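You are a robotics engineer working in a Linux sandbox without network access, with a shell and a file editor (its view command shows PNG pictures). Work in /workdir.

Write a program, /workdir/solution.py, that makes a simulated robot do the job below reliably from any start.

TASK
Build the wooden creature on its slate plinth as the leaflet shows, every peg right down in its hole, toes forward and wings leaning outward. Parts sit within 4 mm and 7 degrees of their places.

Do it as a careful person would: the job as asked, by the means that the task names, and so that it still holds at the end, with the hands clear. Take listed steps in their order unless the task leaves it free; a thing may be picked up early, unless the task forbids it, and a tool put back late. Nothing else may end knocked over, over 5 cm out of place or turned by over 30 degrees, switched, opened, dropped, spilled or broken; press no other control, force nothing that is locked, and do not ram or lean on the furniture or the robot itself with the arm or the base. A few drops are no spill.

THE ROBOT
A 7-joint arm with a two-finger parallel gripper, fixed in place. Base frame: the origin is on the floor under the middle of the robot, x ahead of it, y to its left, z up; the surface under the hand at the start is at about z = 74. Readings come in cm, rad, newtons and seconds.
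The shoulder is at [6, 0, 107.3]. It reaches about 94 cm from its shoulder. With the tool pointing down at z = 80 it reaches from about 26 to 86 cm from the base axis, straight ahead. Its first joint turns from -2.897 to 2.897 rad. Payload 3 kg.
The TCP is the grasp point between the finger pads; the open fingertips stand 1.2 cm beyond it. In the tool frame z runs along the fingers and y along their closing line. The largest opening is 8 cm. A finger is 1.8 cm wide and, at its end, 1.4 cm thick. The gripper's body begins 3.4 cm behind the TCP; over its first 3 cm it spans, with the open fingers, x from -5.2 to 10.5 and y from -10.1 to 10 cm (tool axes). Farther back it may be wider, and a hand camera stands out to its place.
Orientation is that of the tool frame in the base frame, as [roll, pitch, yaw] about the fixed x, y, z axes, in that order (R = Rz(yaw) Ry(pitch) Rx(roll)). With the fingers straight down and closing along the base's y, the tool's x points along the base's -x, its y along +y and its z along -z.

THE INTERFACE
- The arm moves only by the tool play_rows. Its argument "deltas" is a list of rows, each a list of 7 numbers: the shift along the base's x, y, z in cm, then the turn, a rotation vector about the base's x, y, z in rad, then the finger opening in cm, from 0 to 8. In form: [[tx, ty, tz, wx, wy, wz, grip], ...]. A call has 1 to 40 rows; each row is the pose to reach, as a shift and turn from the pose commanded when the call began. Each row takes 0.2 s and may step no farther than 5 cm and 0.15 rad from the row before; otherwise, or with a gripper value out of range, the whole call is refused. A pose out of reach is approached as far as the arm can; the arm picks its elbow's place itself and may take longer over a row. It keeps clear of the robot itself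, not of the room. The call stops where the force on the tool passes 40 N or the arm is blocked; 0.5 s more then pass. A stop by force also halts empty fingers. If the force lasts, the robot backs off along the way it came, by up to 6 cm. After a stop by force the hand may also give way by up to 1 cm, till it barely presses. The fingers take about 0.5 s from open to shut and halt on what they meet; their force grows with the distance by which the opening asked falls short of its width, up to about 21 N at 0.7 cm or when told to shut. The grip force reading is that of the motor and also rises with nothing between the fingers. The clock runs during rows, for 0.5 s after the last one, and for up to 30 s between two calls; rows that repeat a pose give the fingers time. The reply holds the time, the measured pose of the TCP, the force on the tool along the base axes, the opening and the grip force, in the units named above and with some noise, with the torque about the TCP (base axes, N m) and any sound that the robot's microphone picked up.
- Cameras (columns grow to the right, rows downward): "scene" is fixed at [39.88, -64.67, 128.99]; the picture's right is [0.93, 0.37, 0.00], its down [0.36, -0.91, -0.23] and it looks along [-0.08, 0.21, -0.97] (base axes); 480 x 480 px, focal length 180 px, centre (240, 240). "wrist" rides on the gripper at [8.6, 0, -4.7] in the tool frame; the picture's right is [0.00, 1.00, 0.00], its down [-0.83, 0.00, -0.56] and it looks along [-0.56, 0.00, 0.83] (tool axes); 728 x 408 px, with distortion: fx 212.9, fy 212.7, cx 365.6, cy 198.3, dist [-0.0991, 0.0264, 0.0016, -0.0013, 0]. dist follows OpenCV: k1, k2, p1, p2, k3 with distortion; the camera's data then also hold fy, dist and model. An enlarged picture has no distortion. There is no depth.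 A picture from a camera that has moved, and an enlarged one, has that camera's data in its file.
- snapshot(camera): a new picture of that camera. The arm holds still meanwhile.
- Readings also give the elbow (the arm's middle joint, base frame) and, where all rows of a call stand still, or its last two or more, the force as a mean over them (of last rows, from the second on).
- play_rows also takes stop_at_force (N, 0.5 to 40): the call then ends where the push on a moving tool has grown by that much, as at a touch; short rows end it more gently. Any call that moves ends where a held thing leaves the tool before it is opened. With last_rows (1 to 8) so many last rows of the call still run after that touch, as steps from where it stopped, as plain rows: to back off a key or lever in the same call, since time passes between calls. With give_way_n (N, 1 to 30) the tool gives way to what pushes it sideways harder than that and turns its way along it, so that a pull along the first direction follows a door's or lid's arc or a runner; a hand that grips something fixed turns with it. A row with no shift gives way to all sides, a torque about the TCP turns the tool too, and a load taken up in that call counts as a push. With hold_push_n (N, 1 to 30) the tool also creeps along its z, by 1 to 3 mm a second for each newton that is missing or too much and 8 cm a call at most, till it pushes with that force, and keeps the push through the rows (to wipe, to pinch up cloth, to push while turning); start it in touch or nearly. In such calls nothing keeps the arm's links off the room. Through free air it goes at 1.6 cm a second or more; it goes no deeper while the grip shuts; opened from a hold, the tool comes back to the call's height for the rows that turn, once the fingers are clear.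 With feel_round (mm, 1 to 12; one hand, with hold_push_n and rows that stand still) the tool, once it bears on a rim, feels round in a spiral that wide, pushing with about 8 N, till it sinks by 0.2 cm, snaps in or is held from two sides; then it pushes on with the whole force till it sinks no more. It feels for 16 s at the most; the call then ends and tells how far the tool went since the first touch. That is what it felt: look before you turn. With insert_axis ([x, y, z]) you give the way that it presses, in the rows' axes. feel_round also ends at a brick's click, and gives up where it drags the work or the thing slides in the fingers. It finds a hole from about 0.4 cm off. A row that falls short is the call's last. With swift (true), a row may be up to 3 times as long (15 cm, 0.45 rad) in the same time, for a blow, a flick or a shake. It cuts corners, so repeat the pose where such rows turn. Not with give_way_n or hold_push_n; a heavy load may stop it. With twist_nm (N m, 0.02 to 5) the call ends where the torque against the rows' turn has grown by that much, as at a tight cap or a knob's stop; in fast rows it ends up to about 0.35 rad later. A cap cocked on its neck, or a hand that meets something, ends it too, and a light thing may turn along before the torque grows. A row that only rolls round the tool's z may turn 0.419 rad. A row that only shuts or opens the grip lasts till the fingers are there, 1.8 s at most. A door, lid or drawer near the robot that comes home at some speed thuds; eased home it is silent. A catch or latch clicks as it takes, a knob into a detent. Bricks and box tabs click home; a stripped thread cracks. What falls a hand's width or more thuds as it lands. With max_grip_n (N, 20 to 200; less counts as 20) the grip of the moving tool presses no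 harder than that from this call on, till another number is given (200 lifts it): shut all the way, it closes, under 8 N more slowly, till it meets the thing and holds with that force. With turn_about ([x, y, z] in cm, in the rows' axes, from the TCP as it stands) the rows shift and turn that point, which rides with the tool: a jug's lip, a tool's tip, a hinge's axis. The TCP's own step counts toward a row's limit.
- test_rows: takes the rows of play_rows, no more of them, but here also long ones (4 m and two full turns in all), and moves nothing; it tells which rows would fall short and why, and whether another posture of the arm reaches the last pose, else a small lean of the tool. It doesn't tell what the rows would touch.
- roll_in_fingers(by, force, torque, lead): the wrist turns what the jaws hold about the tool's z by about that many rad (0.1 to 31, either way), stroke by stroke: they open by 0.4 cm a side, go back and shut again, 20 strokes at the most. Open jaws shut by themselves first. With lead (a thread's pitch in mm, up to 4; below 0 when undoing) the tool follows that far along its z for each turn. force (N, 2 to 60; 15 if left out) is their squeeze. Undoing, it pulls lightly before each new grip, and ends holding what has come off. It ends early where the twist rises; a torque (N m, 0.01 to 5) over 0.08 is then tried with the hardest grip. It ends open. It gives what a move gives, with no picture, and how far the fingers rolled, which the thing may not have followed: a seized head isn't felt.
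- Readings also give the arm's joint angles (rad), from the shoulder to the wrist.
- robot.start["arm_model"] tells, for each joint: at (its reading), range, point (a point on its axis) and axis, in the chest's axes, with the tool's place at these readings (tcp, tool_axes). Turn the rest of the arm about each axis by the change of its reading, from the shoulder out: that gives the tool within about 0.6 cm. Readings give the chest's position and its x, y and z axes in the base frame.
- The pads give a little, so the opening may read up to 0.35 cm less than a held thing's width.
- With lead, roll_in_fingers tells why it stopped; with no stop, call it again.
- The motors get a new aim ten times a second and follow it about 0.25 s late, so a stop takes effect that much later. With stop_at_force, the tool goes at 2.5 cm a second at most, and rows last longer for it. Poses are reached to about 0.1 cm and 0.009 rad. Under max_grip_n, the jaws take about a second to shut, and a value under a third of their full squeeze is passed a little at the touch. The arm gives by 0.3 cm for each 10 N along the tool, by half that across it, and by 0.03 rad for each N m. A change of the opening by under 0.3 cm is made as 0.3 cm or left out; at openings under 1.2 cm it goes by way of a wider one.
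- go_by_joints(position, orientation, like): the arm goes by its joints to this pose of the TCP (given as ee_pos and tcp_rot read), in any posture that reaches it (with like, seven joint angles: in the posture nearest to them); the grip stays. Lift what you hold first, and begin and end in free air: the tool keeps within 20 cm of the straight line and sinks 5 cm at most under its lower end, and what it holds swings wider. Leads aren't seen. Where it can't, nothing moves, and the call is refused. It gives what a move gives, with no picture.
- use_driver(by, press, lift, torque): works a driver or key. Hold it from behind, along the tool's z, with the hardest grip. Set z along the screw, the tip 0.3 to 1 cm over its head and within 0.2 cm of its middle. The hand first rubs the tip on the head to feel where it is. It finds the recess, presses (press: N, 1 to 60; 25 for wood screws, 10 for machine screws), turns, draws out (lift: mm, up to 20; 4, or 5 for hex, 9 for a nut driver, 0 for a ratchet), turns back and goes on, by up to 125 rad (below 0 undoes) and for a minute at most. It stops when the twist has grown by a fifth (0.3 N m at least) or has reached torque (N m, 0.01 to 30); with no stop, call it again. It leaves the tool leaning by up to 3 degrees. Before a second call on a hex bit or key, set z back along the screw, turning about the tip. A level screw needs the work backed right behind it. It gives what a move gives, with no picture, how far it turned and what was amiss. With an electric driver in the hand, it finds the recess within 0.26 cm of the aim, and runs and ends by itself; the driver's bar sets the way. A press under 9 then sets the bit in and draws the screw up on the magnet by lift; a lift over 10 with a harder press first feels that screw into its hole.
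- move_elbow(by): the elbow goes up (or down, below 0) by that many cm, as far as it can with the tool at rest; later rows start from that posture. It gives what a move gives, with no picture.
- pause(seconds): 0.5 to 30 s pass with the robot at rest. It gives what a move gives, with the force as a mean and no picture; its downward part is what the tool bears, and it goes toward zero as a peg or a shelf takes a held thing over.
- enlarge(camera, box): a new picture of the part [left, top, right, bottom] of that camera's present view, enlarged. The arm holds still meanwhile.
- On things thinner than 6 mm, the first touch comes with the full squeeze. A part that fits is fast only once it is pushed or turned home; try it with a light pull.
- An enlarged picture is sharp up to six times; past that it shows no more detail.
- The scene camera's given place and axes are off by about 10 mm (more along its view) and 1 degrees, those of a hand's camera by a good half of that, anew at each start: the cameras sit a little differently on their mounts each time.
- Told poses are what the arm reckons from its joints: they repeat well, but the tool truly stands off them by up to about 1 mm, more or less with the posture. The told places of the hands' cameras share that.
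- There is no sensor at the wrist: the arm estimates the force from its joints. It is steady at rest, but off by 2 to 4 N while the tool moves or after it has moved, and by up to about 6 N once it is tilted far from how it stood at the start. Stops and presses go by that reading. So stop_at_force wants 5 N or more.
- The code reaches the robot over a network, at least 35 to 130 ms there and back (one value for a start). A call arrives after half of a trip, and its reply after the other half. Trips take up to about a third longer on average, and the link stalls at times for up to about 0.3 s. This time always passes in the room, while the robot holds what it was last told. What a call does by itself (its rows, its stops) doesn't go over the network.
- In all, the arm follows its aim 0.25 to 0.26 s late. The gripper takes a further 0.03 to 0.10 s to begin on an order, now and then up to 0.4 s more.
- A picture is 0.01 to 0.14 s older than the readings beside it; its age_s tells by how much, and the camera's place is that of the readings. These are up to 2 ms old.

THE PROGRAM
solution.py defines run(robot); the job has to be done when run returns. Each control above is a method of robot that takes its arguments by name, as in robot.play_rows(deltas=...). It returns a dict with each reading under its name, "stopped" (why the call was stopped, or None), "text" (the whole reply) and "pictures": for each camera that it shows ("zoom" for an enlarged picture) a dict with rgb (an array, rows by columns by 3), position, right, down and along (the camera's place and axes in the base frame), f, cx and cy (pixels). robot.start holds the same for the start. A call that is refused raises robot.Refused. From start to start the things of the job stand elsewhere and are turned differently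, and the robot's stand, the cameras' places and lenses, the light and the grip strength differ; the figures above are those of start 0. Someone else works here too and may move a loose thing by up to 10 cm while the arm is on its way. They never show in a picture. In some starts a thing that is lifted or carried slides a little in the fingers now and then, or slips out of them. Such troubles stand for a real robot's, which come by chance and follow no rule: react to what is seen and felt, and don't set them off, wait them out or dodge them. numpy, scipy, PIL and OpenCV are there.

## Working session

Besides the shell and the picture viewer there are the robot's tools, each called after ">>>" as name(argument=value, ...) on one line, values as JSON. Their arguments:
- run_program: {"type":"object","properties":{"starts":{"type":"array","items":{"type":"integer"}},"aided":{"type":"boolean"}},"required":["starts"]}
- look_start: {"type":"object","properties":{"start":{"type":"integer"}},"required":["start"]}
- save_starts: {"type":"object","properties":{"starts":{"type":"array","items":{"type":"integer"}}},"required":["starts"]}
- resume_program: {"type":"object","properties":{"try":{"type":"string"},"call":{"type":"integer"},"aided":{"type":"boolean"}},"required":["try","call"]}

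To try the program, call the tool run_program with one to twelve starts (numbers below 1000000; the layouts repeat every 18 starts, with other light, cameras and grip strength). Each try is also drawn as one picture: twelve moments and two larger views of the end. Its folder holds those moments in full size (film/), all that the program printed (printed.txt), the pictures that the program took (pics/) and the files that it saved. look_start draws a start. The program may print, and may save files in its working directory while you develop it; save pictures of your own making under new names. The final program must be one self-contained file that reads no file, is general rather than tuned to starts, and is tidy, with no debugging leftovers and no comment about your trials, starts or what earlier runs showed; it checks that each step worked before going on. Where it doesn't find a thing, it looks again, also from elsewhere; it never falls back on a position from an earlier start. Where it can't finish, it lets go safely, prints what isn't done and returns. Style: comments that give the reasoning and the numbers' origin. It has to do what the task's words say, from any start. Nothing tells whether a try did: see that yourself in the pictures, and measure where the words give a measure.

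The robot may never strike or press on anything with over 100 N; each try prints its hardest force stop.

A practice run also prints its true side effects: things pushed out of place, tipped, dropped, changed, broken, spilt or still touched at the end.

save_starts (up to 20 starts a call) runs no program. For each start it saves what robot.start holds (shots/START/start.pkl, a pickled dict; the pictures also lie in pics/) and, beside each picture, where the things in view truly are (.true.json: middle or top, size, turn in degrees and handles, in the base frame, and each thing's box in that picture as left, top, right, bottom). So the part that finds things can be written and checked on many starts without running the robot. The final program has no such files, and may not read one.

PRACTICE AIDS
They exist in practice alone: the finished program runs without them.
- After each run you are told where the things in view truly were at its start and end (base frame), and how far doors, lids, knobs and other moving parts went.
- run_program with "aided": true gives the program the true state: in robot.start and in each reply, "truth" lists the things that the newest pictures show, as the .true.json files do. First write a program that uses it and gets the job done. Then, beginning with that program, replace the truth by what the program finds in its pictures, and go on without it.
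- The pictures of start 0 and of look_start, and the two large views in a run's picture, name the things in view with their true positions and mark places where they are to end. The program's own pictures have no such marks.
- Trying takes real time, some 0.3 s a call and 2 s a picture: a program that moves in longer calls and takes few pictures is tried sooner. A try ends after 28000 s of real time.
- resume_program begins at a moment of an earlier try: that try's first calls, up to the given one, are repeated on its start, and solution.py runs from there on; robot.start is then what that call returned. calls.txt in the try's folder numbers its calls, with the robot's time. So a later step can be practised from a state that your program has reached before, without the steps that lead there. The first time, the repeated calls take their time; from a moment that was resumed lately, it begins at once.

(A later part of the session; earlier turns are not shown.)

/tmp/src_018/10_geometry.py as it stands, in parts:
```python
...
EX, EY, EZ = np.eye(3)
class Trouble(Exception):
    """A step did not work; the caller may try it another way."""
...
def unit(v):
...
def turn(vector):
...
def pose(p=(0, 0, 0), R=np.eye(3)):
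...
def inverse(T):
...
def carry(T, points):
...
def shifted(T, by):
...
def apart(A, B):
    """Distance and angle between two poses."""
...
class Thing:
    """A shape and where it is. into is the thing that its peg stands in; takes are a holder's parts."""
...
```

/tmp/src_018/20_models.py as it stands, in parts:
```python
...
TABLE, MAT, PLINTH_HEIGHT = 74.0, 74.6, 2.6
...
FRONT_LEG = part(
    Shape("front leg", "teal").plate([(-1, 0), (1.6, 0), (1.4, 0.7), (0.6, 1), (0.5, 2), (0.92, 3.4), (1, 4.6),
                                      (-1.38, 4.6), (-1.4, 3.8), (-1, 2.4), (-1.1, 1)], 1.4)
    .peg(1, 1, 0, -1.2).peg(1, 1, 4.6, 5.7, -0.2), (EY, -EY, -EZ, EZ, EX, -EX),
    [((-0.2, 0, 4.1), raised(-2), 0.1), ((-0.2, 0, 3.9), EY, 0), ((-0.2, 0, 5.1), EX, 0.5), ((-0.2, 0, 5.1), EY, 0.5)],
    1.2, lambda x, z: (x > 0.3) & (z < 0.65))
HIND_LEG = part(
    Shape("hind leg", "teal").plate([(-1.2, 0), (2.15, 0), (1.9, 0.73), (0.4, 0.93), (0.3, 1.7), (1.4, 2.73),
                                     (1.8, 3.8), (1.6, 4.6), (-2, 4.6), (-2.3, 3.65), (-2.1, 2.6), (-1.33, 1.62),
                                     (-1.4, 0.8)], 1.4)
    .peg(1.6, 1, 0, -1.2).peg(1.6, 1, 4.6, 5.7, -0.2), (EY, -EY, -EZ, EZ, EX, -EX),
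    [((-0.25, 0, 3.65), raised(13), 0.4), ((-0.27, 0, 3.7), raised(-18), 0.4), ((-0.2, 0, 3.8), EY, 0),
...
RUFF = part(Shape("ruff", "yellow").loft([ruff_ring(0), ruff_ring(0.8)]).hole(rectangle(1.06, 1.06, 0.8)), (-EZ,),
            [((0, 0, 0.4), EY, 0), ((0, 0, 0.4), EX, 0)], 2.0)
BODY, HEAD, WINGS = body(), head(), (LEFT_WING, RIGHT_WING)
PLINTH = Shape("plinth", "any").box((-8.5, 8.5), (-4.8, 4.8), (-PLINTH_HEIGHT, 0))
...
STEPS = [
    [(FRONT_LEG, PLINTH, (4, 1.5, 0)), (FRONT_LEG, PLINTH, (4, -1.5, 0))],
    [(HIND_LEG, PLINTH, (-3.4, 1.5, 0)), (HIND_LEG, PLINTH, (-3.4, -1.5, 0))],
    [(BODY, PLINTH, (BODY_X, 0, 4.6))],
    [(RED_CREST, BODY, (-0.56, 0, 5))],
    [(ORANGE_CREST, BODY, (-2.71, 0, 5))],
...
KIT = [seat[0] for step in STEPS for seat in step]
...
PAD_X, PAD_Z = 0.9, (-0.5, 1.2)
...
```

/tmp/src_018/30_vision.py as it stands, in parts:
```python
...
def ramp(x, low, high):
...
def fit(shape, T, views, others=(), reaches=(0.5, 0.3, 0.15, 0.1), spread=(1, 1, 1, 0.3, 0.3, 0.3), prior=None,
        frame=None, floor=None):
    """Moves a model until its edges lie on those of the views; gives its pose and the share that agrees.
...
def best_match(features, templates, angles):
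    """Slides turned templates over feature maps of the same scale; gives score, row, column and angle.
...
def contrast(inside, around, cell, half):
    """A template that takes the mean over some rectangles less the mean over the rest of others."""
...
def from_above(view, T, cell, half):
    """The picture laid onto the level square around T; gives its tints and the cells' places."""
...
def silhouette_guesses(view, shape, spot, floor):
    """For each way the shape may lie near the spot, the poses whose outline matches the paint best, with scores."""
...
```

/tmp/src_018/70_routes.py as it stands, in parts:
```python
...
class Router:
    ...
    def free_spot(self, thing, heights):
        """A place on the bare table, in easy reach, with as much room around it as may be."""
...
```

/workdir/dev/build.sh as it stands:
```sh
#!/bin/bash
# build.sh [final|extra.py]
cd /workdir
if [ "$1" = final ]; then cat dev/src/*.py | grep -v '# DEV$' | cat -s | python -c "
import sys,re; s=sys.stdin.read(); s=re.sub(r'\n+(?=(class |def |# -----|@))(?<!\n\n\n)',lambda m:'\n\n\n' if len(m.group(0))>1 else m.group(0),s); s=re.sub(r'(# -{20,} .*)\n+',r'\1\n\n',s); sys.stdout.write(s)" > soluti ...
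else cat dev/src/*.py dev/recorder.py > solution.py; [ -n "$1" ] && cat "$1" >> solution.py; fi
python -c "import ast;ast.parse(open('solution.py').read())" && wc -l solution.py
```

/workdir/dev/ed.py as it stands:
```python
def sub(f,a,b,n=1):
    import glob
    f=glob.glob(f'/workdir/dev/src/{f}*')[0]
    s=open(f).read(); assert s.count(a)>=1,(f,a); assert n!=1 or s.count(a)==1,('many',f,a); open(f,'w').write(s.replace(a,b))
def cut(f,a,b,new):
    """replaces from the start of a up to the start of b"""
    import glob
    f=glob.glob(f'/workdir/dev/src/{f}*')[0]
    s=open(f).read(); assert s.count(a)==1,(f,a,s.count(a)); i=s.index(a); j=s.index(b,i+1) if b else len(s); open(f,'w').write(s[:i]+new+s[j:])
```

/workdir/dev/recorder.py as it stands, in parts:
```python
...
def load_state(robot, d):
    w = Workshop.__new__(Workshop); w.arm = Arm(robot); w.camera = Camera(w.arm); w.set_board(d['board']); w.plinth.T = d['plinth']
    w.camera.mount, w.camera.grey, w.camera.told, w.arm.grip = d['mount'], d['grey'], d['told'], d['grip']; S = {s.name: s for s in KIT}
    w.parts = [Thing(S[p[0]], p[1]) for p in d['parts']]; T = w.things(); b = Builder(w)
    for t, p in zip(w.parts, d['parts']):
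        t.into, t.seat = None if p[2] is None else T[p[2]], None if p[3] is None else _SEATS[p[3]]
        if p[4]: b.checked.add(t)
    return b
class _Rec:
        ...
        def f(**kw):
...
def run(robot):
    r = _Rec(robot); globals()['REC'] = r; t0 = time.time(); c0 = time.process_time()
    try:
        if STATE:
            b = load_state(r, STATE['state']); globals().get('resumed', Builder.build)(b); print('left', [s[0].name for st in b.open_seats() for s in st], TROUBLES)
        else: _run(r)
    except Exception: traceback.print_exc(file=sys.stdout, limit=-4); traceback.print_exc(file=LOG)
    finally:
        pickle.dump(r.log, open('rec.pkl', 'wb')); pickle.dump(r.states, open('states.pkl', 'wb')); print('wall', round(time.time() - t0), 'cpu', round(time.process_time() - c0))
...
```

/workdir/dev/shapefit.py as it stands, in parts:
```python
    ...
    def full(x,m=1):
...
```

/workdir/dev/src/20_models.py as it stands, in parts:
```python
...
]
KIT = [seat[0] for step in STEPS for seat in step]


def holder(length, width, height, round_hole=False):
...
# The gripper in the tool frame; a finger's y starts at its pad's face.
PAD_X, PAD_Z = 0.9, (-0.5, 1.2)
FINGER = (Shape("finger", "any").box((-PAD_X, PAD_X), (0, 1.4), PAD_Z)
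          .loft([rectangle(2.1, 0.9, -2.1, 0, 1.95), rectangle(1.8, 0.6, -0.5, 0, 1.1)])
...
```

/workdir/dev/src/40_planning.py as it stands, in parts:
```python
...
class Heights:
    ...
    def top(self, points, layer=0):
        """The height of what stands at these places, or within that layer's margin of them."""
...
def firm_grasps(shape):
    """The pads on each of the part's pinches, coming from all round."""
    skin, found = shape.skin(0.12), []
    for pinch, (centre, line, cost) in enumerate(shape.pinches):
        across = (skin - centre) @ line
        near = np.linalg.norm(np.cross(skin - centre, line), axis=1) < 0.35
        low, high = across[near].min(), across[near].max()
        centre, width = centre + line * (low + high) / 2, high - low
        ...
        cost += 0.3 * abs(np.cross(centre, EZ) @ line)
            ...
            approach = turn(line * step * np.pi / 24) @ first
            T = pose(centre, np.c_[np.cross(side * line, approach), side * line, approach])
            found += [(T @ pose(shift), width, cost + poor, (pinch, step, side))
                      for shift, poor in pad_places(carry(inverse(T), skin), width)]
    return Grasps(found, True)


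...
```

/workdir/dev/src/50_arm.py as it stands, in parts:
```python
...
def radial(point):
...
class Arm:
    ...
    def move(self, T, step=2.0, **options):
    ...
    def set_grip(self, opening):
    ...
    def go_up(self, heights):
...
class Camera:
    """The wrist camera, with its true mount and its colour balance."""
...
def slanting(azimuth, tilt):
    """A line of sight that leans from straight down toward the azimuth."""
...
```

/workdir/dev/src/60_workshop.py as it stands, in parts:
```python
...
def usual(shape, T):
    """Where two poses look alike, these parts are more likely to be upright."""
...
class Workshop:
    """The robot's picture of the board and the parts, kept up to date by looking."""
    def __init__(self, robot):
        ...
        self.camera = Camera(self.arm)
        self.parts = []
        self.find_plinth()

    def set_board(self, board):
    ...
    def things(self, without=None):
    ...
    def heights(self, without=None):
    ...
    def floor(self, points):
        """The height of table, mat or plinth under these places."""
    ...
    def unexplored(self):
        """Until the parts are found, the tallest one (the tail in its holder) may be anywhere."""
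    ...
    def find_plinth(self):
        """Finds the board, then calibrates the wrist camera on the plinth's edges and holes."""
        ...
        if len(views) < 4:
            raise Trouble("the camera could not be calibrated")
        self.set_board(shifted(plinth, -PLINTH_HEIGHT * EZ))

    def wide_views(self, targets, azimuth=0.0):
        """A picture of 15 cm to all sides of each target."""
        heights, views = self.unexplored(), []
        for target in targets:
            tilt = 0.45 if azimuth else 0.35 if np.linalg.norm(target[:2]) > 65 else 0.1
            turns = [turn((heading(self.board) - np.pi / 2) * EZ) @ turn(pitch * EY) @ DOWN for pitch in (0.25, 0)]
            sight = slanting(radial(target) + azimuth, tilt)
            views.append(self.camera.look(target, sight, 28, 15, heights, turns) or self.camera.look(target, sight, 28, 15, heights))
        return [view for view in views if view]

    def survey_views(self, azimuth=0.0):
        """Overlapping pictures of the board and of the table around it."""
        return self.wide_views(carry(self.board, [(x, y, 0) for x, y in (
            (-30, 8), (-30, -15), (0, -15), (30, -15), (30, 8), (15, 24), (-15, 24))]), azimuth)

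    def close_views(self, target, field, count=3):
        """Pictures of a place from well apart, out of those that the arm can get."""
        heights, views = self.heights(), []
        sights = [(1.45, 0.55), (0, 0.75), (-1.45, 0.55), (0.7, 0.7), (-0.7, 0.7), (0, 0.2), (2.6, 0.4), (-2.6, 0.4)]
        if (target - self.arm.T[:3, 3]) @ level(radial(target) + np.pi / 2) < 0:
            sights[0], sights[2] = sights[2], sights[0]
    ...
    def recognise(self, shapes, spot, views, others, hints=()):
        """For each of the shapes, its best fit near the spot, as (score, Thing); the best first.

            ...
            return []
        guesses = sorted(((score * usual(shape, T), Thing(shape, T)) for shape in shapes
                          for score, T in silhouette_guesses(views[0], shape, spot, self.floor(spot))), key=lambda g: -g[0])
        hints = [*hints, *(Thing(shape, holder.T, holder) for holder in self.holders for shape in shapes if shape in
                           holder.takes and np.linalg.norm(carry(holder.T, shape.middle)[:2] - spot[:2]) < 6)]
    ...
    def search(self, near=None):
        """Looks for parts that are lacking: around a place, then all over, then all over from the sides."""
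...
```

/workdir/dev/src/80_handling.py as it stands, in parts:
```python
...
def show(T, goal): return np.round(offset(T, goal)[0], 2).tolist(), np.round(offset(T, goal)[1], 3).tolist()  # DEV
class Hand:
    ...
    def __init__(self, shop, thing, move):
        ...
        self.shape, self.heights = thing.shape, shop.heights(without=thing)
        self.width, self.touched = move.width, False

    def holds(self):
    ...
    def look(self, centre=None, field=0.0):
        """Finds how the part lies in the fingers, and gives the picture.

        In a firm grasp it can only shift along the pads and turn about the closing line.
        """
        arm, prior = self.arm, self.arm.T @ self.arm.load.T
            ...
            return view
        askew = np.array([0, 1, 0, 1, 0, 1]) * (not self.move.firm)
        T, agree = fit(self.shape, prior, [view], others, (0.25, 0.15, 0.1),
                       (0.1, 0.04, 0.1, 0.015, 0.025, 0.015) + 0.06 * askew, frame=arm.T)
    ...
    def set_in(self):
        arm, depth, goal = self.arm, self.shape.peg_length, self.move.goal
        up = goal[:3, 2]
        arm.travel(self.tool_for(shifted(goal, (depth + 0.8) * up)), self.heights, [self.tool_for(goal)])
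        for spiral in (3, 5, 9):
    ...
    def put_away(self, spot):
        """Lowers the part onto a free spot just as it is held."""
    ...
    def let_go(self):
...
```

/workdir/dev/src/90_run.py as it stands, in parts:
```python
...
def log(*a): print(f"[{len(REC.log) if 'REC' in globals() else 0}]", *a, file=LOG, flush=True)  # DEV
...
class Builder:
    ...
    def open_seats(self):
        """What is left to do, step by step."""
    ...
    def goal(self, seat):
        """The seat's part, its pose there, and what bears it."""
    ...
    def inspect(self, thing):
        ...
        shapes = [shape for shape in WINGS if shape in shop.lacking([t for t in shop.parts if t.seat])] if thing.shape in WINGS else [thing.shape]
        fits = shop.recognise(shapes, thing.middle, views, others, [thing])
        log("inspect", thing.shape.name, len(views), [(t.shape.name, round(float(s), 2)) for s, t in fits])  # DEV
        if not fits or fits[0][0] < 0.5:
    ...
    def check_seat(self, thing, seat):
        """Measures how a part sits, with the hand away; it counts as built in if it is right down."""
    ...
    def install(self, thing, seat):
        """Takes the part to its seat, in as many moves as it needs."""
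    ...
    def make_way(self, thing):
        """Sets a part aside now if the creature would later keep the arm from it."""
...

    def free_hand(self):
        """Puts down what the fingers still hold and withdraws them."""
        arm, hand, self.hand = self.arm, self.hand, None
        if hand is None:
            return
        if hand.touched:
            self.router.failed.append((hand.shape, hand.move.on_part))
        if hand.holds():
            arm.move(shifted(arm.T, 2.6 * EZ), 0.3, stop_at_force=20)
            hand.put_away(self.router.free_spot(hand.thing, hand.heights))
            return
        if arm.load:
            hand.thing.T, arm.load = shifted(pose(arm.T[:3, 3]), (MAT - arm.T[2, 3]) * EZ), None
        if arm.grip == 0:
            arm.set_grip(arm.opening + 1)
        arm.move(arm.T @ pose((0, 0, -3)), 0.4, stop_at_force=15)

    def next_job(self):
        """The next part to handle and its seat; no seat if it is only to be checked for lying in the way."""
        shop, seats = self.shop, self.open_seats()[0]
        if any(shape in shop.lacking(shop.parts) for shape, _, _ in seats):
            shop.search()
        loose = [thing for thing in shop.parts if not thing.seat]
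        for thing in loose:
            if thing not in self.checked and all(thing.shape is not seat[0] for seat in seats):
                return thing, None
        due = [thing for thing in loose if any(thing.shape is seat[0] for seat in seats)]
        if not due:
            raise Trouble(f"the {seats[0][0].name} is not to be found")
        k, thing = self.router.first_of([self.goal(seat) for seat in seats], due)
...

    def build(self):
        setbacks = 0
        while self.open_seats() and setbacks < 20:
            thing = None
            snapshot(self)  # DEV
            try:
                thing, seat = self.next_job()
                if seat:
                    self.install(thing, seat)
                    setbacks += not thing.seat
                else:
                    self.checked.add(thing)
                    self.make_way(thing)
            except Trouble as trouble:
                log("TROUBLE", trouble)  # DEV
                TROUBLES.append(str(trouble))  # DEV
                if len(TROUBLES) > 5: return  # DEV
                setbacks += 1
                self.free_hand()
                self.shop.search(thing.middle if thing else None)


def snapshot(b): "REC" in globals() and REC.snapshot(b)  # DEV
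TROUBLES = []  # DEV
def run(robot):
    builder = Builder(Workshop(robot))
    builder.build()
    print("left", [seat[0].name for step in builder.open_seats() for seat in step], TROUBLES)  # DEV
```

```bash
cd /workdir/dev; cp -r src /tmp/src_020pre; cat > /tmp/e1.py <<'E'
import sys; sys.path.insert(0,'/workdir/dev')
from ed import *
# 1. wings held by their edges
sub('40','''            T = pose(centre, np.c_[np.cross(side * line, approach), side * line, approach])
            found += [(T @ pose(shift), width, cost + poor, (pinch, step, side))
''','''            T = pose(centre, np.c_[np.cross(side * line, approach), side * line, approach])
            # A wing that the camera sees edge-on can't be measured in the fingers.
            blind = (shape in WINGS) * ramp(-abs(unit(carry(T, EYE) - centre) @ shape.pinches[0][1]), -0.45, -0.2)
            found += [(T @ pose(shift), width, cost + poor + blind, (pinch, step, side))
''')
sub('20','''PAD_X, PAD_Z = 0.9, (-0.5, 1.2)
''','''PAD_X, PAD_Z, EYE = 0.9, (-0.5, 1.2), (8.6, 0, -4.7)
''')
sub('80','''        In a firm grasp it can only shift along the pads and turn about the closing line.
''','''        Held by broad faces, it can only shift along the pads and turn about the closing line.
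''')
sub('80','''* (not self.move.firm)
''','''* (not self.move.firm or self.shape in WINGS and self.width > 1)
''')
# 2. raised guesses, ruff
sub('60','''        guesses = sorted(((score * usual(shape, T), Thing(shape, T)) for shape in shapes
                          for score, T in silhouette_guesses(views[0], shape, spot, self.floor(spot))), key=lambda g: -g[0])
''','''        floor, perch = float(self.floor(spot)), float(self.furniture.top(spot, -1))
        floors = [floor] + [perch] * (shapes[0] in WINGS and perch > floor + 1)      # a wing may lie on top of a holder
        guesses = sorted(((score * usual(shape, T), Thing(shape, T)) for shape in shapes for z in floors
                          for score, T in silhouette_guesses(views[0], shape, spot, z)), key=lambda g: -g[0])
''')
sub('90','''        fits = shop.recognise(shapes, thing.middle, views, others, [thing])
''','''        # The ruff's outline repeats every 30 degrees, but its square hole does not.
        spins = (0, -1, 1) if thing.shape is RUFF and not thing.into else (0,)
        fits = shop.recognise(shapes, thing.middle, views, others,
                              [Thing(thing.shape, thing.T @ pose(R=turn(k * np.pi / 6 * EZ)), thing.into) for k in spins])
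''')
# 4. top level
sub('60','''        self.parts = []
        self.find_plinth()
''','''        self.parts, self.calibrated = [], False
''')
sub('60','''            raise Trouble("the camera could not be calibrated")
        self.set_board(shifted(plinth, -PLINTH_HEIGHT * EZ))
''','''            raise Trouble("the camera could not be calibrated")
        self.set_board(shifted(plinth, -PLINTH_HEIGHT * EZ))
        self.calibrated = True

    def follow_plinth(self):
        """Makes sure of the plinth's place. If it has been moved, so has all that is built on it."""
        old, built = self.plinth.T, [thing for thing in self.parts if thing.seat]
        views = [view for azimuth in (0.9, -0.9) for view in [self.camera.look(
            old[:3, 3], slanting(radial(old[:3, 3]) + azimuth, 0.4), 38, 20, self.unexplored())] if view]
        if not views or fit(PLINTH, old, views, built, (0.15,), np.full(6, 0.001))[1] > 0.5:
            return
        (_, _, light), places = from_above(views[0], old, 0.4, 25)
        _, i, j, angle = best_match([-light.clip(-0.4, 0)], [contrast([(-8.5, 8.5, -4.8, 4.8)], [(-11, 11, -7, 7)], 0.4, 13)],
                                    np.arange(-12, 13) * 0.05)
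        fits = [fit(PLINTH, T, views, [Thing(thing.shape, T @ inverse(old) @ thing.T) for thing in built],
                    (0.8, 0.5, 0.3, 0.15), (1, 1, 0.01, 0.001, 0.001, 0.1))
                for T in [old] + [pose(places[i, j] + (x, y, 0), old[:3, :3] @ turn(angle * EZ)) for x in (-1, 0, 1) for y in (-1, 0, 1)]]
        T, agree = max(fits, key=lambda f: f[1])
        log("PLINTH", round(agree, 2), show(T, old))  # DEV
        if agree > 0.5:
            for thing in (self.plinth, *built):
                thing.T = T @ inverse(old) @ thing.T
''')
cut('90','    def free_hand(self):','    def next_job(self):','''    def free_hand(self):
        """Puts down what the fingers still hold and withdraws them."""
        arm, hand = self.arm, self.hand
        if hand.touched:
            self.router.failed.append((hand.shape, hand.move.on_part))
        if hand.holds():
            arm.move(shifted(arm.T, 2.6 * EZ), 0.3, stop_at_force=20)
            hand.put_away(self.router.free_spot(hand.thing, hand.heights))
        else:
            if arm.load:    # it has fallen, so it is to be looked for below
                hand.thing.T, arm.load = pose((*arm.T[:2, 3], MAT)), None
            if arm.grip == 0:
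                arm.set_grip(arm.opening + 1)
            arm.move(arm.T @ pose((0, 0, -3)), 0.4, stop_at_force=15)
        self.hand = None

    def review(self):
        """Looks the creature over from the top down. A part that bears nothing and no longer sits right is to be redone."""
        shop = self.shop
        built = sorted((thing for thing in shop.parts if thing.seat), key=lambda thing: -KIT.index(thing.shape))
        views = shop.close_views(np.mean([thing.middle for thing in built], 0), 11) if built else []
        for thing in built:
            if not any(other.seat and thing.shape in (other.seat[1], *UNDER.get(other.shape, ())) for other in built):
                T, agree = fit(thing.shape, thing.T, views, shop.things(without=thing), (0.25, 0.15), (0.2, 0.2, 0.2, 0.03, 0.03, 0.03))
                log("review", thing.shape.name, round(agree, 2), show(T, thing.T))  # DEV
                if agree < 0.5 or apart(T, thing.T)[0] > 0.2:
                    self.check_seat(thing, thing.seat)

''')
sub('20','''KIT = [seat[0] for step in STEPS for seat in step]
''','''KIT = [seat[0] for step in STEPS for seat in step]
UNDER = {BODY: (FRONT_LEG, HIND_LEG), HEAD: (RUFF,)}        # what else a part rests on
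''')
cut('90','    def build(self):',None,'''    def build(self):
        """Works until all is built and reviewed. After a setback, it frees the hand and looks around anew."""
        shop, setbacks, upset, thing = self.shop, 0, False, None
        while setbacks < 25:
            try:
                if not shop.calibrated:
                    shop.find_plinth()
                elif upset:
                    near_creature = self.hand and self.hand.near_creature
                    if self.hand:
                        self.free_hand()
                    if near_creature:
                        shop.follow_plinth()
                        self.review()
                    shop.search(thing and thing.middle)
                upset, thing = False, None
                snapshot(self)  # DEV
                if not self.open_seats():
                    self.review()
                    if not self.open_seats():
                        return
                thing, seat = self.next_job()
                if seat:
                    self.install(thing, seat)
                    setbacks += not thing.seat
                else:
                    self.checked.add(thing)
                    self.make_way(thing)
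            except (Trouble, self.arm.robot.Refused) as trouble:
                log("TROUBLE", trouble)  # DEV
                print("Setback:", trouble)
                setbacks, upset = setbacks + 1, True
                if setbacks > 9: return  # DEV

    def withdraw(self):
        """Lets go of what is still held, low over whatever is below, and takes the hand up and away."""
        arm = self.arm
        if self.hand and self.hand.holds():
            try:
                self.free_hand()
            except (Trouble, arm.robot.Refused):
                arm.move(pose((*arm.T[:2, 3], TABLE), arm.T[:3, :3]), 0.5, stop_at_force=6)
                self.hand.let_go()
        arm.load = None
        if self.shop.calibrated:
            arm.go_up(self.shop.heights())


def snapshot(b): "REC" in globals() and REC.snapshot(b)  # DEV
def run(robot):
    builder = Builder(Workshop(robot))
    builder.build()
    try:
        builder.withdraw()
    except (Trouble, robot.Refused) as trouble:
        print("The hand could not be withdrawn:", trouble)
    left = [seat[0].name for step in builder.open_seats() for seat in step]
    print(f"Not built in: {', '.join(left)}." if left else "The creature is built.")
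''')
sub('80','''        self.width, self.touched = move.width, False
''','''        self.width, self.touched, self.near_creature = move.width, False, False
''')
sub('80','''        up = goal[:3, 2]
''','''        up, self.near_creature = goal[:3, 2], not self.move.into.takes
''')
E
python /tmp/e1.py
python - <<'E'
s=open('/workdir/dev/recorder.py').read()
s=s.replace("w = Workshop.__new__(Workshop); w.arm = Arm(robot); w.camera = Camera(w.arm); w.set_board","w = Workshop(robot); w.calibrated = True; w.set_board")
s=s.replace("print('left', [s[0].name for st in b.open_seats() for s in st], TROUBLES)","print('left', [s[0].name for st in b.open_seats() for s in st])")
open('/workdir/dev/recorder.py','w').write(s)
E
cat lib.py; ./build.sh
```

```text
import sys,glob,pickle
sys.path.insert(0,'/workdir/dev')
def src(*pre):
    g={"OFFLINE":1}
    for f in sorted(glob.glob('/workdir/dev/src/*.py')):
        if not pre or f.split('/')[-1][:2] in pre: exec(compile(open(f).read(),f,'exec'),g)
    return {k:v for k,v in g.items() if not k.startswith('__')}
import numpy as np, cv2
np.set_printoptions(suppress=True,linewidth=200,precision=3)
from rect import tile
def pics(run):
    L=pickle.load(open(f'/workdir/runs/{run}/log.pkl','rb')); P=[]
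    for r in L:
        p=list(r['pictures'].values())[0]; p['tag']=r.get('tag'); p['q']=r.get('q'); P.append(p)
    return P
def overlay(G,view,items,reach=.1,sc=1.5,crop=True,pad=25):
    im=np.clip(cv2.resize(view.rgb,None,fx=sc,fy=sc)*1.3,0,255).astype('u1')[...,::-1].copy(); U=[]
    for shape,T in items:
        k,at,found,n,w=G['match_edges'](view,shape,T,reach); u=view.project(G['carry'](T,at))[0]; U.append(u)
        for a,b,ww in zip(u,found,w):
            ok=ww>.3 and np.linalg.norm(a-b)*view.project(T[:3,3])[1]/view.f<.06
            cv2.circle(im,tuple(((a+.5)*sc*16-8).astype(int)),20,(0,255,0) if ok else (0,0,255),-1,cv2.LINE_AA,4)
    U=np.vstack(U)
    if crop and len(U):
        a=np.maximum((U.min(0)*sc-pad).astype(int),0); b=(U.max(0)*sc+pad).astype(int); im=im[a[1]:b[1],a[0]:b[0]]
    return im
def sheet(ims,h=300,W=1700,out='/workdir/dev/t.png'):
    rows=[[]];w=0
    for i in ims:
        s=min(h/i.shape[0],2*h/i.shape[1]); i=cv2.resize(i,None,fx=s,fy=s,interpolation=cv2.INTER_AREA); c=np.zeros((h+1,i.shape[1]+2,3),'u1'); c[:i.shape[0],:i.shape[1]]=i[:h+1]
        if w+c.shape[1]>W: rows.append([]); w=0
        rows[-1].append(c); w+=c.shape[1]
    cv2.imwrite(out,tile([np.hstack(r) for r in rows],1))
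class Refused(Exception): pass
class Done(BaseException): pass
def unpack(rep):
    rep=dict(rep); rep['pictures']={k:dict(p,rgb=cv2.imdecode(p['rgb'],1)) for k,p in rep['pictures'].items()}; return rep
def rundir(n): a,b=str(n).split(':'); return glob.glob(f'/workdir/runs/{int(a):03d}_start{b}')[0]
class Replay:
    Refused=Refused
    def __init__(s,n,stop=None):
        s.log=pickle.load(open(rundir(n)+'/rec.pkl','rb')); s.start=unpack(s.log[0][2]); s.k=0; s.stop=stop
    def __getattr__(s,n):
        def f(**kw):
            s.k+=1
            if s.k>=len(s.log) or (s.stop and s.k>s.stop): raise Done()
            m,kw0,rep=s.log[s.k]
            if m!=n: print('DIVERGED at',s.k,n,m); raise Done()
            if isinstance(rep,str): raise Refused(rep)
            return unpack(rep)
        return f
class Mock:
    """perfect kinematics, pictures are the start's"""
    Refused=Refused
    def __init__(s,n,G):
        s.start=pickle.load(open(f'/workdir/shots/{n}/start.pkl','rb')); s.G=G; s.k=G['Kinematics'](s.start); s.r=dict(s.start); s.calls=0
        s.T=G['pose'](s.r['ee_pos'],G['Rotation'].from_euler('xyz',s.r['tcp_rot']).as_matrix()); s.q=np.array([s.r['joint angles']])
    def rep(s):
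        s.calls+=1; return dict(s.r,ee_pos=s.T[:3,3].tolist(),tcp_rot=s.G['Rotation'].from_matrix(s.T[:3,:3]).as_euler('xyz').tolist(),**{'joint angles':s.q[0].tolist()})
    def go(s,deltas):
        G=s.G; q=s.q; ok=True
        for d in deltas:
            T=G['pose'](s.T[:3,3]+d[:3],G['turn'](d[3:6])@s.T[:3,:3]); q,st=s.k.solve(T[None],q,10); ok&=bool(st[0])
        return T,q,ok
    def play_rows(s,deltas,**kw):
        assert 0<len(deltas)<=40
        P=[np.eye(4)]+[s.G['pose'](d[:3],s.G['turn'](d[3:6])) for d in deltas]
        for a,b in zip(P,P[1:]): d,w=s.G['apart'](a,b); assert d<=5 and w<=.15,(d,w)
        s.T,s.q,ok=s.go(deltas); s.r['opening']=deltas[-1][6]; return s.rep()
    def test_rows(s,deltas): s.calls+=1; return dict(text='ok' if s.go(deltas)[2] else 'would fall short')
    def go_by_joints(s,position,orientation,like):
        G=s.G; s.T=G['pose'](position,G['Rotation'].from_euler('xyz',orientation).as_matrix()); s.q=np.array([like]); print('by joints'); return s.rep()
    def move_elbow(s,by): s.q=s.k.solve(s.T[None],s.q,20,True)[0]; return s.rep()
    def enlarge(s,camera,box): s.calls+=1; return dict(pictures=dict(zoom=s.start['pictures']['wrist']))

def truth(n):
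    L=pickle.load(open('/workdir/dev/layouts.pkl','rb'))[int(str(n).split(':')[-1])%18]; return list(L.values())
def draw(G,view,things,sc=1,col=(255,255,255),im=None):
    if im is None: im=np.clip(cv2.resize(view.rgb,None,fx=sc,fy=sc)*1.3,0,255).astype('u1')[...,::-1].copy()
    for t in things:
        k,at,_=G['visible_edges'](view,t.shape,t.T); u=view.project(G['carry'](t.T,at))[0]
        for a in u: cv2.circle(im,tuple(((a+.5)*sc*16-8).astype(int)),9,col,-1,cv2.LINE_AA,4)
    return im
def report(G,shop,n):
    T=truth(n)
    for p in shop.parts:
        d,t=min(((np.linalg.norm(p.middle-t['centre']),t) for t in T),key=lambda x:x[0]); tilt=np.degrees(np.arccos(p.T[2,2]))
        bad=d>.35 or p.shape.name not in t['name'] or abs(tilt-t['tilt'])>5
        if bad or getattr(p,'score',1)<.6: print('  ',p.shape.name,p.middle.round(1),'score',round(getattr(p,'score',0),2),'|',t['name'],round(d,2),'tilt',round(tilt),t['tilt'],'BAD' if bad else '')
    print(n,'lacking',[s.name for s in shop.lacking(shop.parts)])
def mockshop(G,k):
    d=pickle.load(open(f'/workdir/dev/lay_{k}.pkl','rb')); W=G['Workshop']; w=W.__new__(W); w.arm=G['Arm'](Mock(k,G)); w.camera=G['Camera'](w.arm); w.set_board(d['board'])
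    S={s.name:s for s in G['KIT']}; w.parts=[G['Thing'](S[n],T,None if h is None else w.holders[h]) for n,T,h in d['parts']]; return w
def at_call(G,n,call):
    """Builder with the last snapshot before the call and the arm as at the call"""
    d=rundir(n); L=pickle.load(open(d+'/rec.pkl','rb')); S=pickle.load(open(d+'/states.pkl','rb')); c=max(k for k in S if k<call); s=S[c]
    R=Replay.__new__(Replay); R.log=L; R.start=unpack(L[0][2]); R.k=call; R.stop=None
    W=G['Workshop']; w=W.__new__(W); w.arm=G['Arm'](R); w.camera=G['Camera'](w.arm); w.set_board(s['board']); w.plinth.T=s['plinth']
    w.camera.mount,w.camera.grey,w.camera.told=s['mount'],s['grey'],s['told']; N={x.name:x for x in G['KIT']}; seats=[x for st in G['STEPS'] for x in st]
    w.parts=[G['Thing'](N[p[0]],p[1]) for p in s['parts']]; T=w.things(); b=G['Builder'](w)
    for t,p in zip(w.parts,s['parts']):
        t.into,t.seat=None if p[2] is None else T[p[2]],None if p[3] is None else seats[p[3]]
        if p[4]: b.checked.add(t)
    nm,kw,r=next(x for x in L[call::-1] if not isinstance(x[2],str) and x[2].get('ee_pos') is not None and x[0]!='test_rows')
    w.arm.note(r); w.arm.grip=kw['deltas'][-1][6] if 'deltas' in kw else r['opening']
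    return b
2266 solution.py
```

>>> run_program(starts=[20,23,24,25,26,27])

```text
start 20: the program ran to its end; ended at 1422 s after 1030 calls; force stops 0; side effects: none; picture: runs/020_start20/film.png
truly, at the start (base frame, cm): slim front leg middle [65.4, 10.1, 75.3], turned 0.0 degrees; slim front leg middle [66.0, 37.8, 75.3], turned -135.0 degrees; big hind leg middle [68.2, 1.3, 78.0], turned -101.0 degrees; big hind leg middle [71.9, -4.0, 78.0], turned 75.0 degrees; creature body middle [56.0, -8.5, 77.1], turned -90.0 degrees; creature neck middle [73.8, 46.4, 75.8], turned -49.0 degrees; plumed tail middle [75.0, -3.8, 79.7], turned -90.0 degrees; red crest middle [65.0, -20.1, 77.1], turned -90.0 degrees; orange crest middle [56.0, -20.6, 76.6], turned -90.0 degrees; left wing middle [79.9, -12.1, 74.6], turned -168.0 degrees; right wing middle [77.7, 36.7, 75.1], turned 130.0 degrees; yellow ruff middle [56.0, 37.5, 75.9], turned -90.0 degrees; creature head middle [60.5, 26.8, 76.3], turned -78.0 degrees; cream horn middle [50.4, 38.2, 75.1], turned 103.0 degrees
truly, at the end (base frame, cm): big hind leg middle [57.0, 8.5, 79.4], turned -90.0 degrees; creature body middle [58.5, 12.0, 84.3], turned -90.0 degrees; creature neck middle [58.5, 17.0, 88.5], turned -90.0 degrees; plumed tail middle [58.5, 4.3, 90.0], turned -90.0 degrees; red crest middle [58.5, 11.2, 87.5], turned -90.0 degrees; orange crest middle [58.5, 9.1, 87.0], turned -90.0 degrees; left wing middle [55.6, 11.3, 89.8], turned -90.0 degrees; right wing middle [61.3, 11.2, 89.8], turned -90.0 degrees; yellow ruff middle [58.5, 17.9, 90.4], turned -90.0 degrees; creature head middle [58.5, 19.4, 92.4], turned -90.0 degrees; cream horn middle [59.5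, 17.7, 95.3], turned -141.0 degrees; cream horn middle [57.5, 17.8, 95.3], turned -74.0 degrees; slate plinth middle [58.5, 12.0, 75.9], turned -90.0 degrees; model parts board middle [66.0, 12.0, 75.2], turned -90.0 degrees; creature leaflet middle [93.5, 17.0, 87.3], turned -90.0 degrees
Setback: the fingers met something on their way to the horn
Setback: the arm finds no way there
Setback: the fingers met something on their way to the horn
Setback: the arm was stopped on its way up (stopped in row 6: the held thing left the tool; the commanded pose is now the measured one)
The creature is built.
wall 1538 cpu 290

start 23: the program ran to its end; ended at 1275 s after 834 calls; force stops 0; side effects: none; picture: runs/020_start23/film.png
truly, at the start (base frame, cm): slim front leg middle [79.6, 17.9, 75.3], turned 69.0 degrees; slim front leg middle [70.2, 26.8, 75.3], turned 64.0 degrees; big hind leg middle [79.1, -4.7, 78.0], turned 104.0 degrees; big hind leg middle [73.1, 3.0, 78.0], turned 67.0 degrees; creature body middle [56.0, -18.5, 77.1], turned -90.0 degrees; creature neck middle [61.9, 33.4, 75.8], turned -143.0 degrees; plumed tail middle [75.0, -13.8, 79.7], turned -90.0 degrees; red crest middle [65.0, -30.1, 77.1], turned -90.0 degrees; orange crest middle [56.0, -30.5, 76.6], turned -90.0 degrees; left wing middle [81.7, -25.0, 74.6], turned -142.0 degrees; right wing middle [78.9, 26.1, 74.8], turned -94.0 degrees; yellow ruff middle [56.0, 27.5, 75.9], turned -90.0 degrees; creature head middle [47.6, 3.7, 75.9], turned 27.0 degrees; cream horn middle [51.1, 22.9, 75.3], turned -43.0 degrees; cream horn middle [63.9, 19.4, 75.3], turned -99.0 degrees; slate plinth middle [58.5, 2.0, 75.9], turned -90.0 degrees
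truly, at the end (base frame, cm): slim front leg middle [57.0, 6.1, 79.4], turned -90.0 degrees; big hind leg middle [57.0, -1.4, 79.4], turned -90.0 degrees; creature body middle [58.5, 1.9, 84.3], turned -90.0 degrees; creature neck middle [58.6, 6.9, 88.5], turned -90.0 degrees; plumed tail middle [58.5, -5.8, 90.0], turned -90.0 degrees; left wing middle [81.7, -25.0, 74.6], turned -142.0 degrees; right wing middle [79.0, 26.1, 74.8], turned -94.0 degrees; yellow ruff middle [56.0, 27.5, 75.9], turned -90.0 degrees; creature head middle [47.6, 3.7, 75.9], turned 27.0 degrees; slate plinth middle [58.5, 2.0, 75.9], turned -90.0 degrees; model parts board middle [66.0, 2.0, 75.2], turned -90.0 degrees
Setback: the front leg slipped out of the fingers
Setback: the arm finds no way
Setback: the arm finds no way
Setback: the arm finds no way
Setback: the arm finds no way
Setback: the arm finds no way
Setback: the arm finds no way
Setback: the arm finds no way
Setback: the arm finds no way
Setback: the arm finds no way
Not built in: left wing, right wing, ruff, head, horn, horn.
wall 1365 cpu 316

start 24: the program ran to its end; ended at 756 s after 601 calls; force stops 0; side effects: none; picture: runs/020_start24/film.png
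truly, at the start (base frame, cm): slim front leg middle [78.4, -1.2, 75.3], turned 56.0 degrees; slim front leg middle [65.3, 18.7, 75.3], turned 91.0 degrees; big hind leg middle [68.0, -14.2, 78.0], turned -177.0 degrees; big hind leg middle [72.5, -27.0, 78.0], turned -38.0 degrees; creature body middle [56.0, -18.5, 77.1], turned -90.0 degrees; creature neck middle [71.7, 22.9, 75.8], turned -146.0 degrees; plumed tail middle [75.0, -13.8, 79.7], turned -90.0 degrees; red crest middle [65.0, -30.1, 77.1], turned -90.0 degrees; orange crest middle [56.0, -30.5, 76.6], turned -90.0 degrees; left wing middle [82.1, -24.9, 74.6], turned -103.0 degrees; right wing middle [77.8, 39.3, 75.1], turned -172.0 degrees; yellow ruff middle [56.0, 27.5, 75.9], turned -90.0 degrees; creature head middle [58.2, 18.9, 76.3], turned 34.0 degrees; cream horn middle [55.7, 41.6, 74.7], turned -176.0 degrees; cream horn middle [69.1, 35.3, 75.3], turned -114.0 degrees; slate plinth middle [58.5, 2.0, 75.9], turned -90.0 degrees
truly, at the end (base frame, cm): big hind leg middle [56.9, -1.4, 79.4], turned -90.0 degrees; big hind leg middle [59.9, -1.4, 79.4], turned -90.0 degrees; creature body middle [58.5, 2.0, 84.3], turned -90.0 degrees; creature neck middle [71.7, 22.9, 75.8], turned -146.0 degrees; plumed tail middle [75.0, -13.9, 79.7], turned -90.0 degrees; red crest middle [58.5, 1.3, 87.5], turned -90.0 degrees; orange crest middle [56.1, -18.1, 74.9], turned -1.0 degrees; left wing middle [82.1, -24.9, 74.6], turned -103.0 degrees; right wing middle [77.8, 39.3, 75.1], turned -172.0 degrees; yellow ruff middle [56.0, 27.5, 75.9], turned -90.0 degrees; creature head middle [57.9, 19.0, 76.3], turned 35.0 degrees; cream horn middle [55.7, 41.6, 74.7], turned -176.0 degrees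; cream horn middle [69.1, 35.3, 75.3], turned -114.0 degrees; folded red t-shirt middle [60.0, -51.4, 77.1], turned -89.0 degrees; folded red t-shirt middle [61.0, -51.0, 75.0], turned -91.0 degrees; slate plinth middle [58.5, 2.0, 75.9], turned -90.0 degrees
Setback: the front leg did not come up freely
Setback: the arm was stopped on its way (stopped in row 13: the held thing left the tool; the commanded pose is now the measured one)
Setback: there is no way to take the orange crest to its seat
Setback: there is no way to take the orange crest to its seat
Setback: there is no way to take the orange crest to its seat
Setback: there is no way to take the orange crest to its seat
Setback: there is no way to take the orange crest to its seat
Setback: there is no way to take the orange crest to its seat
Setback: there is no way to take the orange crest to its seat
Setback: there is no way to take the orange crest to its seat
Not built in: orange crest, tail, neck, left wing, right wing, ruff, head, horn, horn.
wall 874 cpu 177

start 25: the program ran to its end; ended at 1362 s after 1050 calls; force stops 0; side effects: none; picture: runs/020_start25/film.png
truly, at the start (base frame, cm): slim front leg middle [75.9, -10.3, 75.3], turned -74.0 degrees; slim front leg middle [70.7, 27.4, 75.3], turned 85.0 degrees; big hind leg middle [68.8, -25.7, 78.0], turned 88.0 degrees; big hind leg middle [70.7, -2.7, 78.0], turned -100.0 degrees; creature body middle [56.0, -28.5, 77.1], turned -90.0 degrees; creature neck middle [79.0, 10.4, 75.8], turned 5.0 degrees; plumed tail middle [75.0, -23.8, 79.7], turned -90.0 degrees; red crest middle [65.0, -40.1, 77.1], turned -90.0 degrees; orange crest middle [56.0, -40.5, 76.6], turned -90.0 degrees; left wing middle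 [69.9, -32.4, 74.9], turned 9.0 degrees; right wing middle [68.3, 12.5, 74.9], turned -126.0 degrees; yellow ruff middle [56.0, 17.5, 75.9], turned -90.0 degrees; creature head middle [45.6, 22.2, 75.7], turned 9.0 degrees; cream horn middle [45.7, 29.9, 74.7], turned 96.0 degrees; cream horn middle [64.0, 31.3, 74.7], turned 89.0 degrees; slate plinth middle [58.5, -8.0, 75.9], turned -90.0 degrees
truly, at the end (base frame, cm): slim front leg middle [57.0, -3.9, 79.4], turned -90.0 degrees; slim front leg middle [60.0, -3.9, 79.4], turned -90.0 degrees; big hind leg middle [57.0, -11.4, 79.4], turned -89.0 degrees; creature body middle [58.5, -8.1, 84.3], turned -90.0 degrees; creature neck middle [58.5, -3.1, 88.5], turned -90.0 degrees; plumed tail middle [58.6, -15.7, 90.0], turned -90.0 degrees; red crest middle [58.5, -8.8, 87.5], turned -90.0 degrees; orange crest middle [58.5, -10.9, 87.0], turned -90.0 degrees; left wing middle [55.7, -8.8, 89.8], turned -90.0 degrees; right wing middle [61.3, -8.7, 89.8], turned -90.0 degrees; yellow ruff middle [58.5, -2.2, 90.4], turned -89.0 degrees; creature head middle [58.5, -0.8, 92.5], turned -89.0 degrees; cream horn middle [59.5, -2.6, 95.3], turned -46.0 degrees; cream horn middle [57.4, -2.6, 95.3], turned 47.0 degrees; slate plinth middle [58.5, -8.0, 75.9], turned -90.0 degrees; model parts board middle [66.0, -8.0, 75.2], turned -90.0 degrees
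Setback: the horn is no longer where it was
The creature is built.
wall 1440 cpu 196

start 26: the program ran to its end; ended at 1650 s after 1119 calls; force stops 0; side effects: none; picture: runs/020_start26/film.png
truly, at the start (base frame, cm): slim front leg middle [73.2, 38.3, 75.3], turned 78.0 degrees; slim front leg middle [69.6, 58.9, 75.3], turned 135.0 degrees; big hind leg middle [66.3, 27.8, 78.0], turned 97.0 degrees; big hind leg middle [70.4, 10.4, 78.0], turned -72.0 degrees; creature body middle [56.0, 6.5, 77.1], turned -90.0 degrees; creature neck middle [78.3, 48.9, 75.8], turned -93.0 degrees; plumed tail middle [75.0, 11.2, 79.7], turned -90.0 degrees; red crest middle [65.0, -5.1, 77.1], turned -90.0 degrees; orange crest middle [56.0, -5.5, 76.6], turned -90.0 degrees; left wing middle [80.5, 8.8, 74.7], turned -46.0 degrees; right wing middle [65.9, 50.9, 76.2], turned -30.0 degrees; yellow ruff middle [56.0, 52.5, 75.9], turned -90.0 degrees; creature head middle [58.7, 40.9, 76.3], turned -38.0 degrees; cream horn middle [42.8, 58.1, 74.7], turned 116.0 degrees; cream horn middle [79.6, 44.0, 75.3], turned 18.0 degrees; slate plinth middle [58.5, 27.0, 75.9], turned -90.0 degrees
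truly, at the end (base frame, cm): creature body middle [58.5, 27.0, 84.3], turned -90.0 degrees; creature neck middle [58.5, 32.1, 88.5], turned -89.0 degrees; plumed tail middle [58.6, 19.4, 90.0], turned -90.0 degrees; red crest middle [58.5, 26.3, 87.5], turned -90.0 degrees; orange crest middle [58.5, 24.2, 87.0], turned -89.0 degrees; left wing middle [55.7, 26.3, 89.8], turned -89.0 degrees; right wing middle [61.3, 26.4, 89.8], turned -90.0 degrees; yellow ruff middle [58.5, 33.0, 90.4], turned -88.0 degrees; creature head middle [58.4, 34.5, 92.4], turned -89.0 degrees; cream horn middle [42.8, 58.1, 74.7], turned 116.0 degrees; cream horn middle [79.6, 44.0, 75.3], turned 18.0 degrees; slate plinth middle [58.5, 27.1, 75.9], turned -90.0 degrees; model parts board middle [66.0, 27.0, 75.2], turned -90.0 degrees
Setback: the head is no longer where it was
Setback: the arm was stopped on its way (stopped in row 7: the held thing left the tool; the commanded pose is now the measured one)
Setback: there is no way to take the horn to its seat
Setback: there is no way to take the horn to its seat
Setback: there is no way to take the horn to its seat
Setback: there is no way to take the horn to its seat
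Setback: there is no way to take the horn to its seat
Setback: there is no way to take the horn to its seat
Setback: there is no way to take the horn to its seat
Setback: there is no way to take the horn to its seat
Not built in: horn, horn.
wall 1741 cpu 381

start 27: the program ran to its end; ended at 1994 s after 1480 calls; force stops 1, the hardest at 40 N; side effects: none; picture: runs/020_start27/film.png
truly, at the start (base frame, cm): slim front leg middle [68.7, 11.1, 75.3], turned 72.0 degrees; slim front leg middle [67.5, 22.0, 75.3], turned 116.0 degrees; big hind leg middle [76.5, 4.9, 78.0], turned 96.0 degrees; big hind leg middle [69.8, -18.4, 78.0], turned 97.0 degrees; creature body middle [56.0, -18.6, 77.1], turned -90.0 degrees; creature neck middle [80.2, 18.2, 75.8], turned -5.0 degrees; plumed tail middle [75.0, -13.8, 79.7], turned -90.0 degrees; red crest middle [65.0, -30.1, 77.1], turned -90.0 degrees; orange crest middle [56.0, -30.6, 76.6], turned -90.0 degrees; left wing middle [74.6, -28.0, 76.5], turned -66.0 degrees; right wing middle [70.4, 29.2, 75.9], turned 116.0 degrees; yellow ruff middle [56.0, 27.5, 75.9], turned -90.0 degrees; creature head middle [41.4, 25.2, 75.7], turned -15.0 degrees; cream horn middle [56.7, 16.2, 75.3], turned 14.0 degrees; cream horn middle [65.4, 37.0, 75.3], turned -103.0 degrees; folded red t-shirt middle [60.0, -51.5, 77.1], turned -89.0 degrees
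truly, at the end (base frame, cm): slim front leg middle [60.1, 6.2, 79.4], turned -90.0 degrees; slim front leg middle [57.0, 6.2, 79.4], turned -90.0 degrees; big hind leg middle [57.0, -1.4, 79.4], turned -90.0 degrees; creature body middle [58.5, 2.1, 84.3], turned -90.0 degrees; creature neck middle [58.5, 7.1, 88.5], turned -90.0 degrees; plumed tail middle [58.5, -5.6, 90.0], turned -90.0 degrees; red crest middle [58.5, 1.3, 87.5], turned -89.0 degrees; orange crest middle [58.5, -0.8, 87.0], turned -90.0 degrees; left wing middle [55.7, 1.4, 89.8], turned -90.0 degrees; right wing middle [61.4, 1.4, 89.8], turned -90.0 degrees; yellow ruff middle [58.5, 8.1, 90.4], turned -89.0 degrees; creature head middle [58.5, 9.6, 92.4], turned -89.0 degrees; cream horn middle [59.6, 7.9, 95.3], turned -132.0 degrees; cream horn middle [57.5, 7.9, 95.3], turned 47.0 degrees; slate plinth middle [58.6, 2.1, 75.9], turned -90.0 degrees; model parts board middle [66.0, 2.0, 75.2], turned -90.0 degrees
Setback: the arm was stopped on its way (stopped in row 11: the held thing left the tool; the commanded pose is now the measured one)
Setback: the left wing does not go into its hole
Setback: the arm was stopped on its way up (stopped in row 12: the held thing left the tool; the commanded pose is now the measured one)
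Setback: the fingers did not close on the right wing as they should
Setback: row 1 steps farther than a row can; nothing moved
The creature is built.
wall 2088 cpu 329
```

```bash
cd /workdir/dev; ./lg.sh 20 | cut -c1-175 | awk '!s[$0]++' | grep -v 'no way to take\|finds no way$' | head -150
```

```text
== /workdir/runs/020_start20
[554]   in hand 0.28 ([0.06, 0.0, -0.0], [-0.033, 0.007, 0.065]) 4.1
[554]   slid? 1.0 ([0.09, -0.16, -0.2], [-0.191, 0.002, 0.061])
[799] TROUBLE the fingers met something on their way to the horn
[822] TROUBLE the arm finds no way there
[848] TROUBLE the fingers met something on their way to the horn
[880] TROUBLE the arm was stopped on its way up (stopped in row 6: the held thing left the tool; the commanded pose is now the measured one)
[892]   forgets horn [63.8 28.4 75.7]
ok: 15 moves 24 joints 8
== /workdir/runs/020_start23
[88]   slid? 0.84 ([0.17, -0.06, 0.02], [0.004, 0.124, -0.01])
[91]   felt ([0.15, -0.1, -0.5], [0.003, -0.003, -0.018]) [-0.4 -0.4  1.2] stopped in row 2: it sank and bears again, or is held from two sides; the commanded pose is now
[91] TROUBLE the front leg slipped out of the fingers
[100]   forgets front leg [65.2 17.8 76.8]
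[169]   felt ([-0.0, 0.02, 0.03], [0.008, 0.003, -0.005]) [ 1.1 -0.7  0.7] stopped in row 2: it sank and bears again, or is held from two sides; the commanded pose is now
ok: 9 moves 22 joints 13
== /workdir/runs/020_start24
[81] TROUBLE the front leg did not come up freely
[92]   forgets front leg [67.1 19.  76.8]
[301]   felt ([-0.08, 0.14, -0.06], [0.007, -0.013, 0.015]) [-2.5  5.7  4.6]
[430]     !! heard: thud
[430] TROUBLE the arm was stopped on its way (stopped in row 13: the held thing left the tool; the commanded pose is now the measured one)
[458]   forgets orange crest [ 56.7 -21.9  74.8]
[494]   forgets orange crest [ 56.1 -18.   75. ]
[509]   forgets orange crest [ 56.1 -18.   75. ]
[524]   forgets orange crest [ 56.1 -18.   75. ]
[540]   forgets orange crest [ 56.1 -18.   75. ]
[559]   forgets orange crest [ 56.1 -18.   75. ]
[575]   forgets orange crest [ 56.1 -18.   75. ]
[591]   forgets orange crest [ 56.1 -18.   75. ]
ok: 6 moves 17 joints 2
== /workdir/runs/020_start25
[219]   felt ([0.19, 0.28, -0.17], [0.008, 0.024, -0.001]) [ 1.2  1.3 -1. ] stopped in row 2: it sank and bears again, or is held from two sides; the commanded pose is no
[960]   before grasp 0.38 ([-0.02, -0.01, 0.0], [0.003, -0.003, 0.0])
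[960] TROUBLE the horn is no longer where it was
[1019]   bearer 0.58 ([-0.04, -0.1, -0.02], [-0.001, 0.0, -0.0])
ok: 15 moves 23 joints 11
== /workdir/runs/020_start26
[195]   in hand 0.41 ([-0.06, -0.02, -0.03], [0.008, -0.008, -0.006]) 2.29
[195]   slid? 0.96 ([-0.33, -0.04, -0.13], [0.003, -0.025, -0.002])
[378]   slid? 0.94 ([0.22, -0.02, 0.59], [-0.005, 0.061, 0.002])
[381]   felt ([-0.17, 0.05, 0.14], [-0.008, 0.0, 0.006]) [ 1.7 -0.5  7.8]
[809]   before grasp 0.0 ([-0.0, -0.0, -0.0], [0.0, -0.0, 0.0])
[809] TROUBLE the head is no longer where it was
[817]   forgets head [58.7 40.9 76.3]
[842]     !! heard: thud
[842] TROUBLE the arm was stopped on its way (stopped in row 7: the held thing left the tool; the commanded pose is now the measured one)
[865]   forgets head [63.1 45.4 76.3]
[1119] inspect horn 3 [('horn', 0.58)]
ok: 13 moves 28 joints 14
== /workdir/runs/020_start27
[141]     !! heard: thud
[141] TROUBLE the arm was stopped on its way (stopped in row 11: the held thing left the tool; the commanded pose is now the measured one)
[152]   forgets front leg [ 40.  -26.   76.8]
[217]   in hand 0.45 ([-0.06, -0.02, -0.03], [0.007, -0.007, -0.005]) 2.27
[217]   slid? 1.0 ([-0.34, -0.01, -0.03], [0.008, 0.004, -0.006])
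[787]   felt ([0.07, -0.27, 2.05], [-0.019, 0.013, 0.025]) [-1.  -3.8 10.4]
[798]   felt ([-0.34, -0.14, 1.82], [0.003, -0.006, 0.018]) [0.4 1.  6.4]
[809]   felt ([-0.46, 0.26, 1.65], [-0.01, -0.0, 0.041]) [ 2.5 -0.4  5.2]
[812] TROUBLE the left wing does not go into its hole
[843]   forgets left wing [ 41.3 -29.   79.5]
[961] SEAT left wing 3 0.77 ([0.16, -0.04, 0.05], [-0.032, 0.001, -0.011])
[1019]     !! heard: thud
[1019] TROUBLE the arm was stopped on its way up (stopped in row 12: the held thing left the tool; the commanded pose is now the measured one)
[1042]   forgets right wing [ 63.  -11.8  77.6]
[1065] TROUBLE the fingers did not close on the right wing as they should
[1073]   forgets right wing [67.9 -4.5 75.1]
[1131]     !! heard: thud, thud
[1132]     REFUSED play_rows row 1 steps farther than a row can; nothing moved
[1132] TROUBLE row 1 steps farther than a row can; nothing moved
[1158] SEAT orange crest 3 0.76 ([0.18, -0.06, 0.03], [-0.005, -0.016, -0.003])
[1164]   forgets right wing [59.7 -4.8 77.6]
[1246] SEAT right wing 3 0.9 ([0.16, -0.1, 0.01], [0.025, 0.001, -0.009])
[1335] SEAT head 3 0.97 ([0.18, -0.06, -0.08], [-0.005, 0.036, -0.005])
ok: 12 moves 33 joints 12
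```

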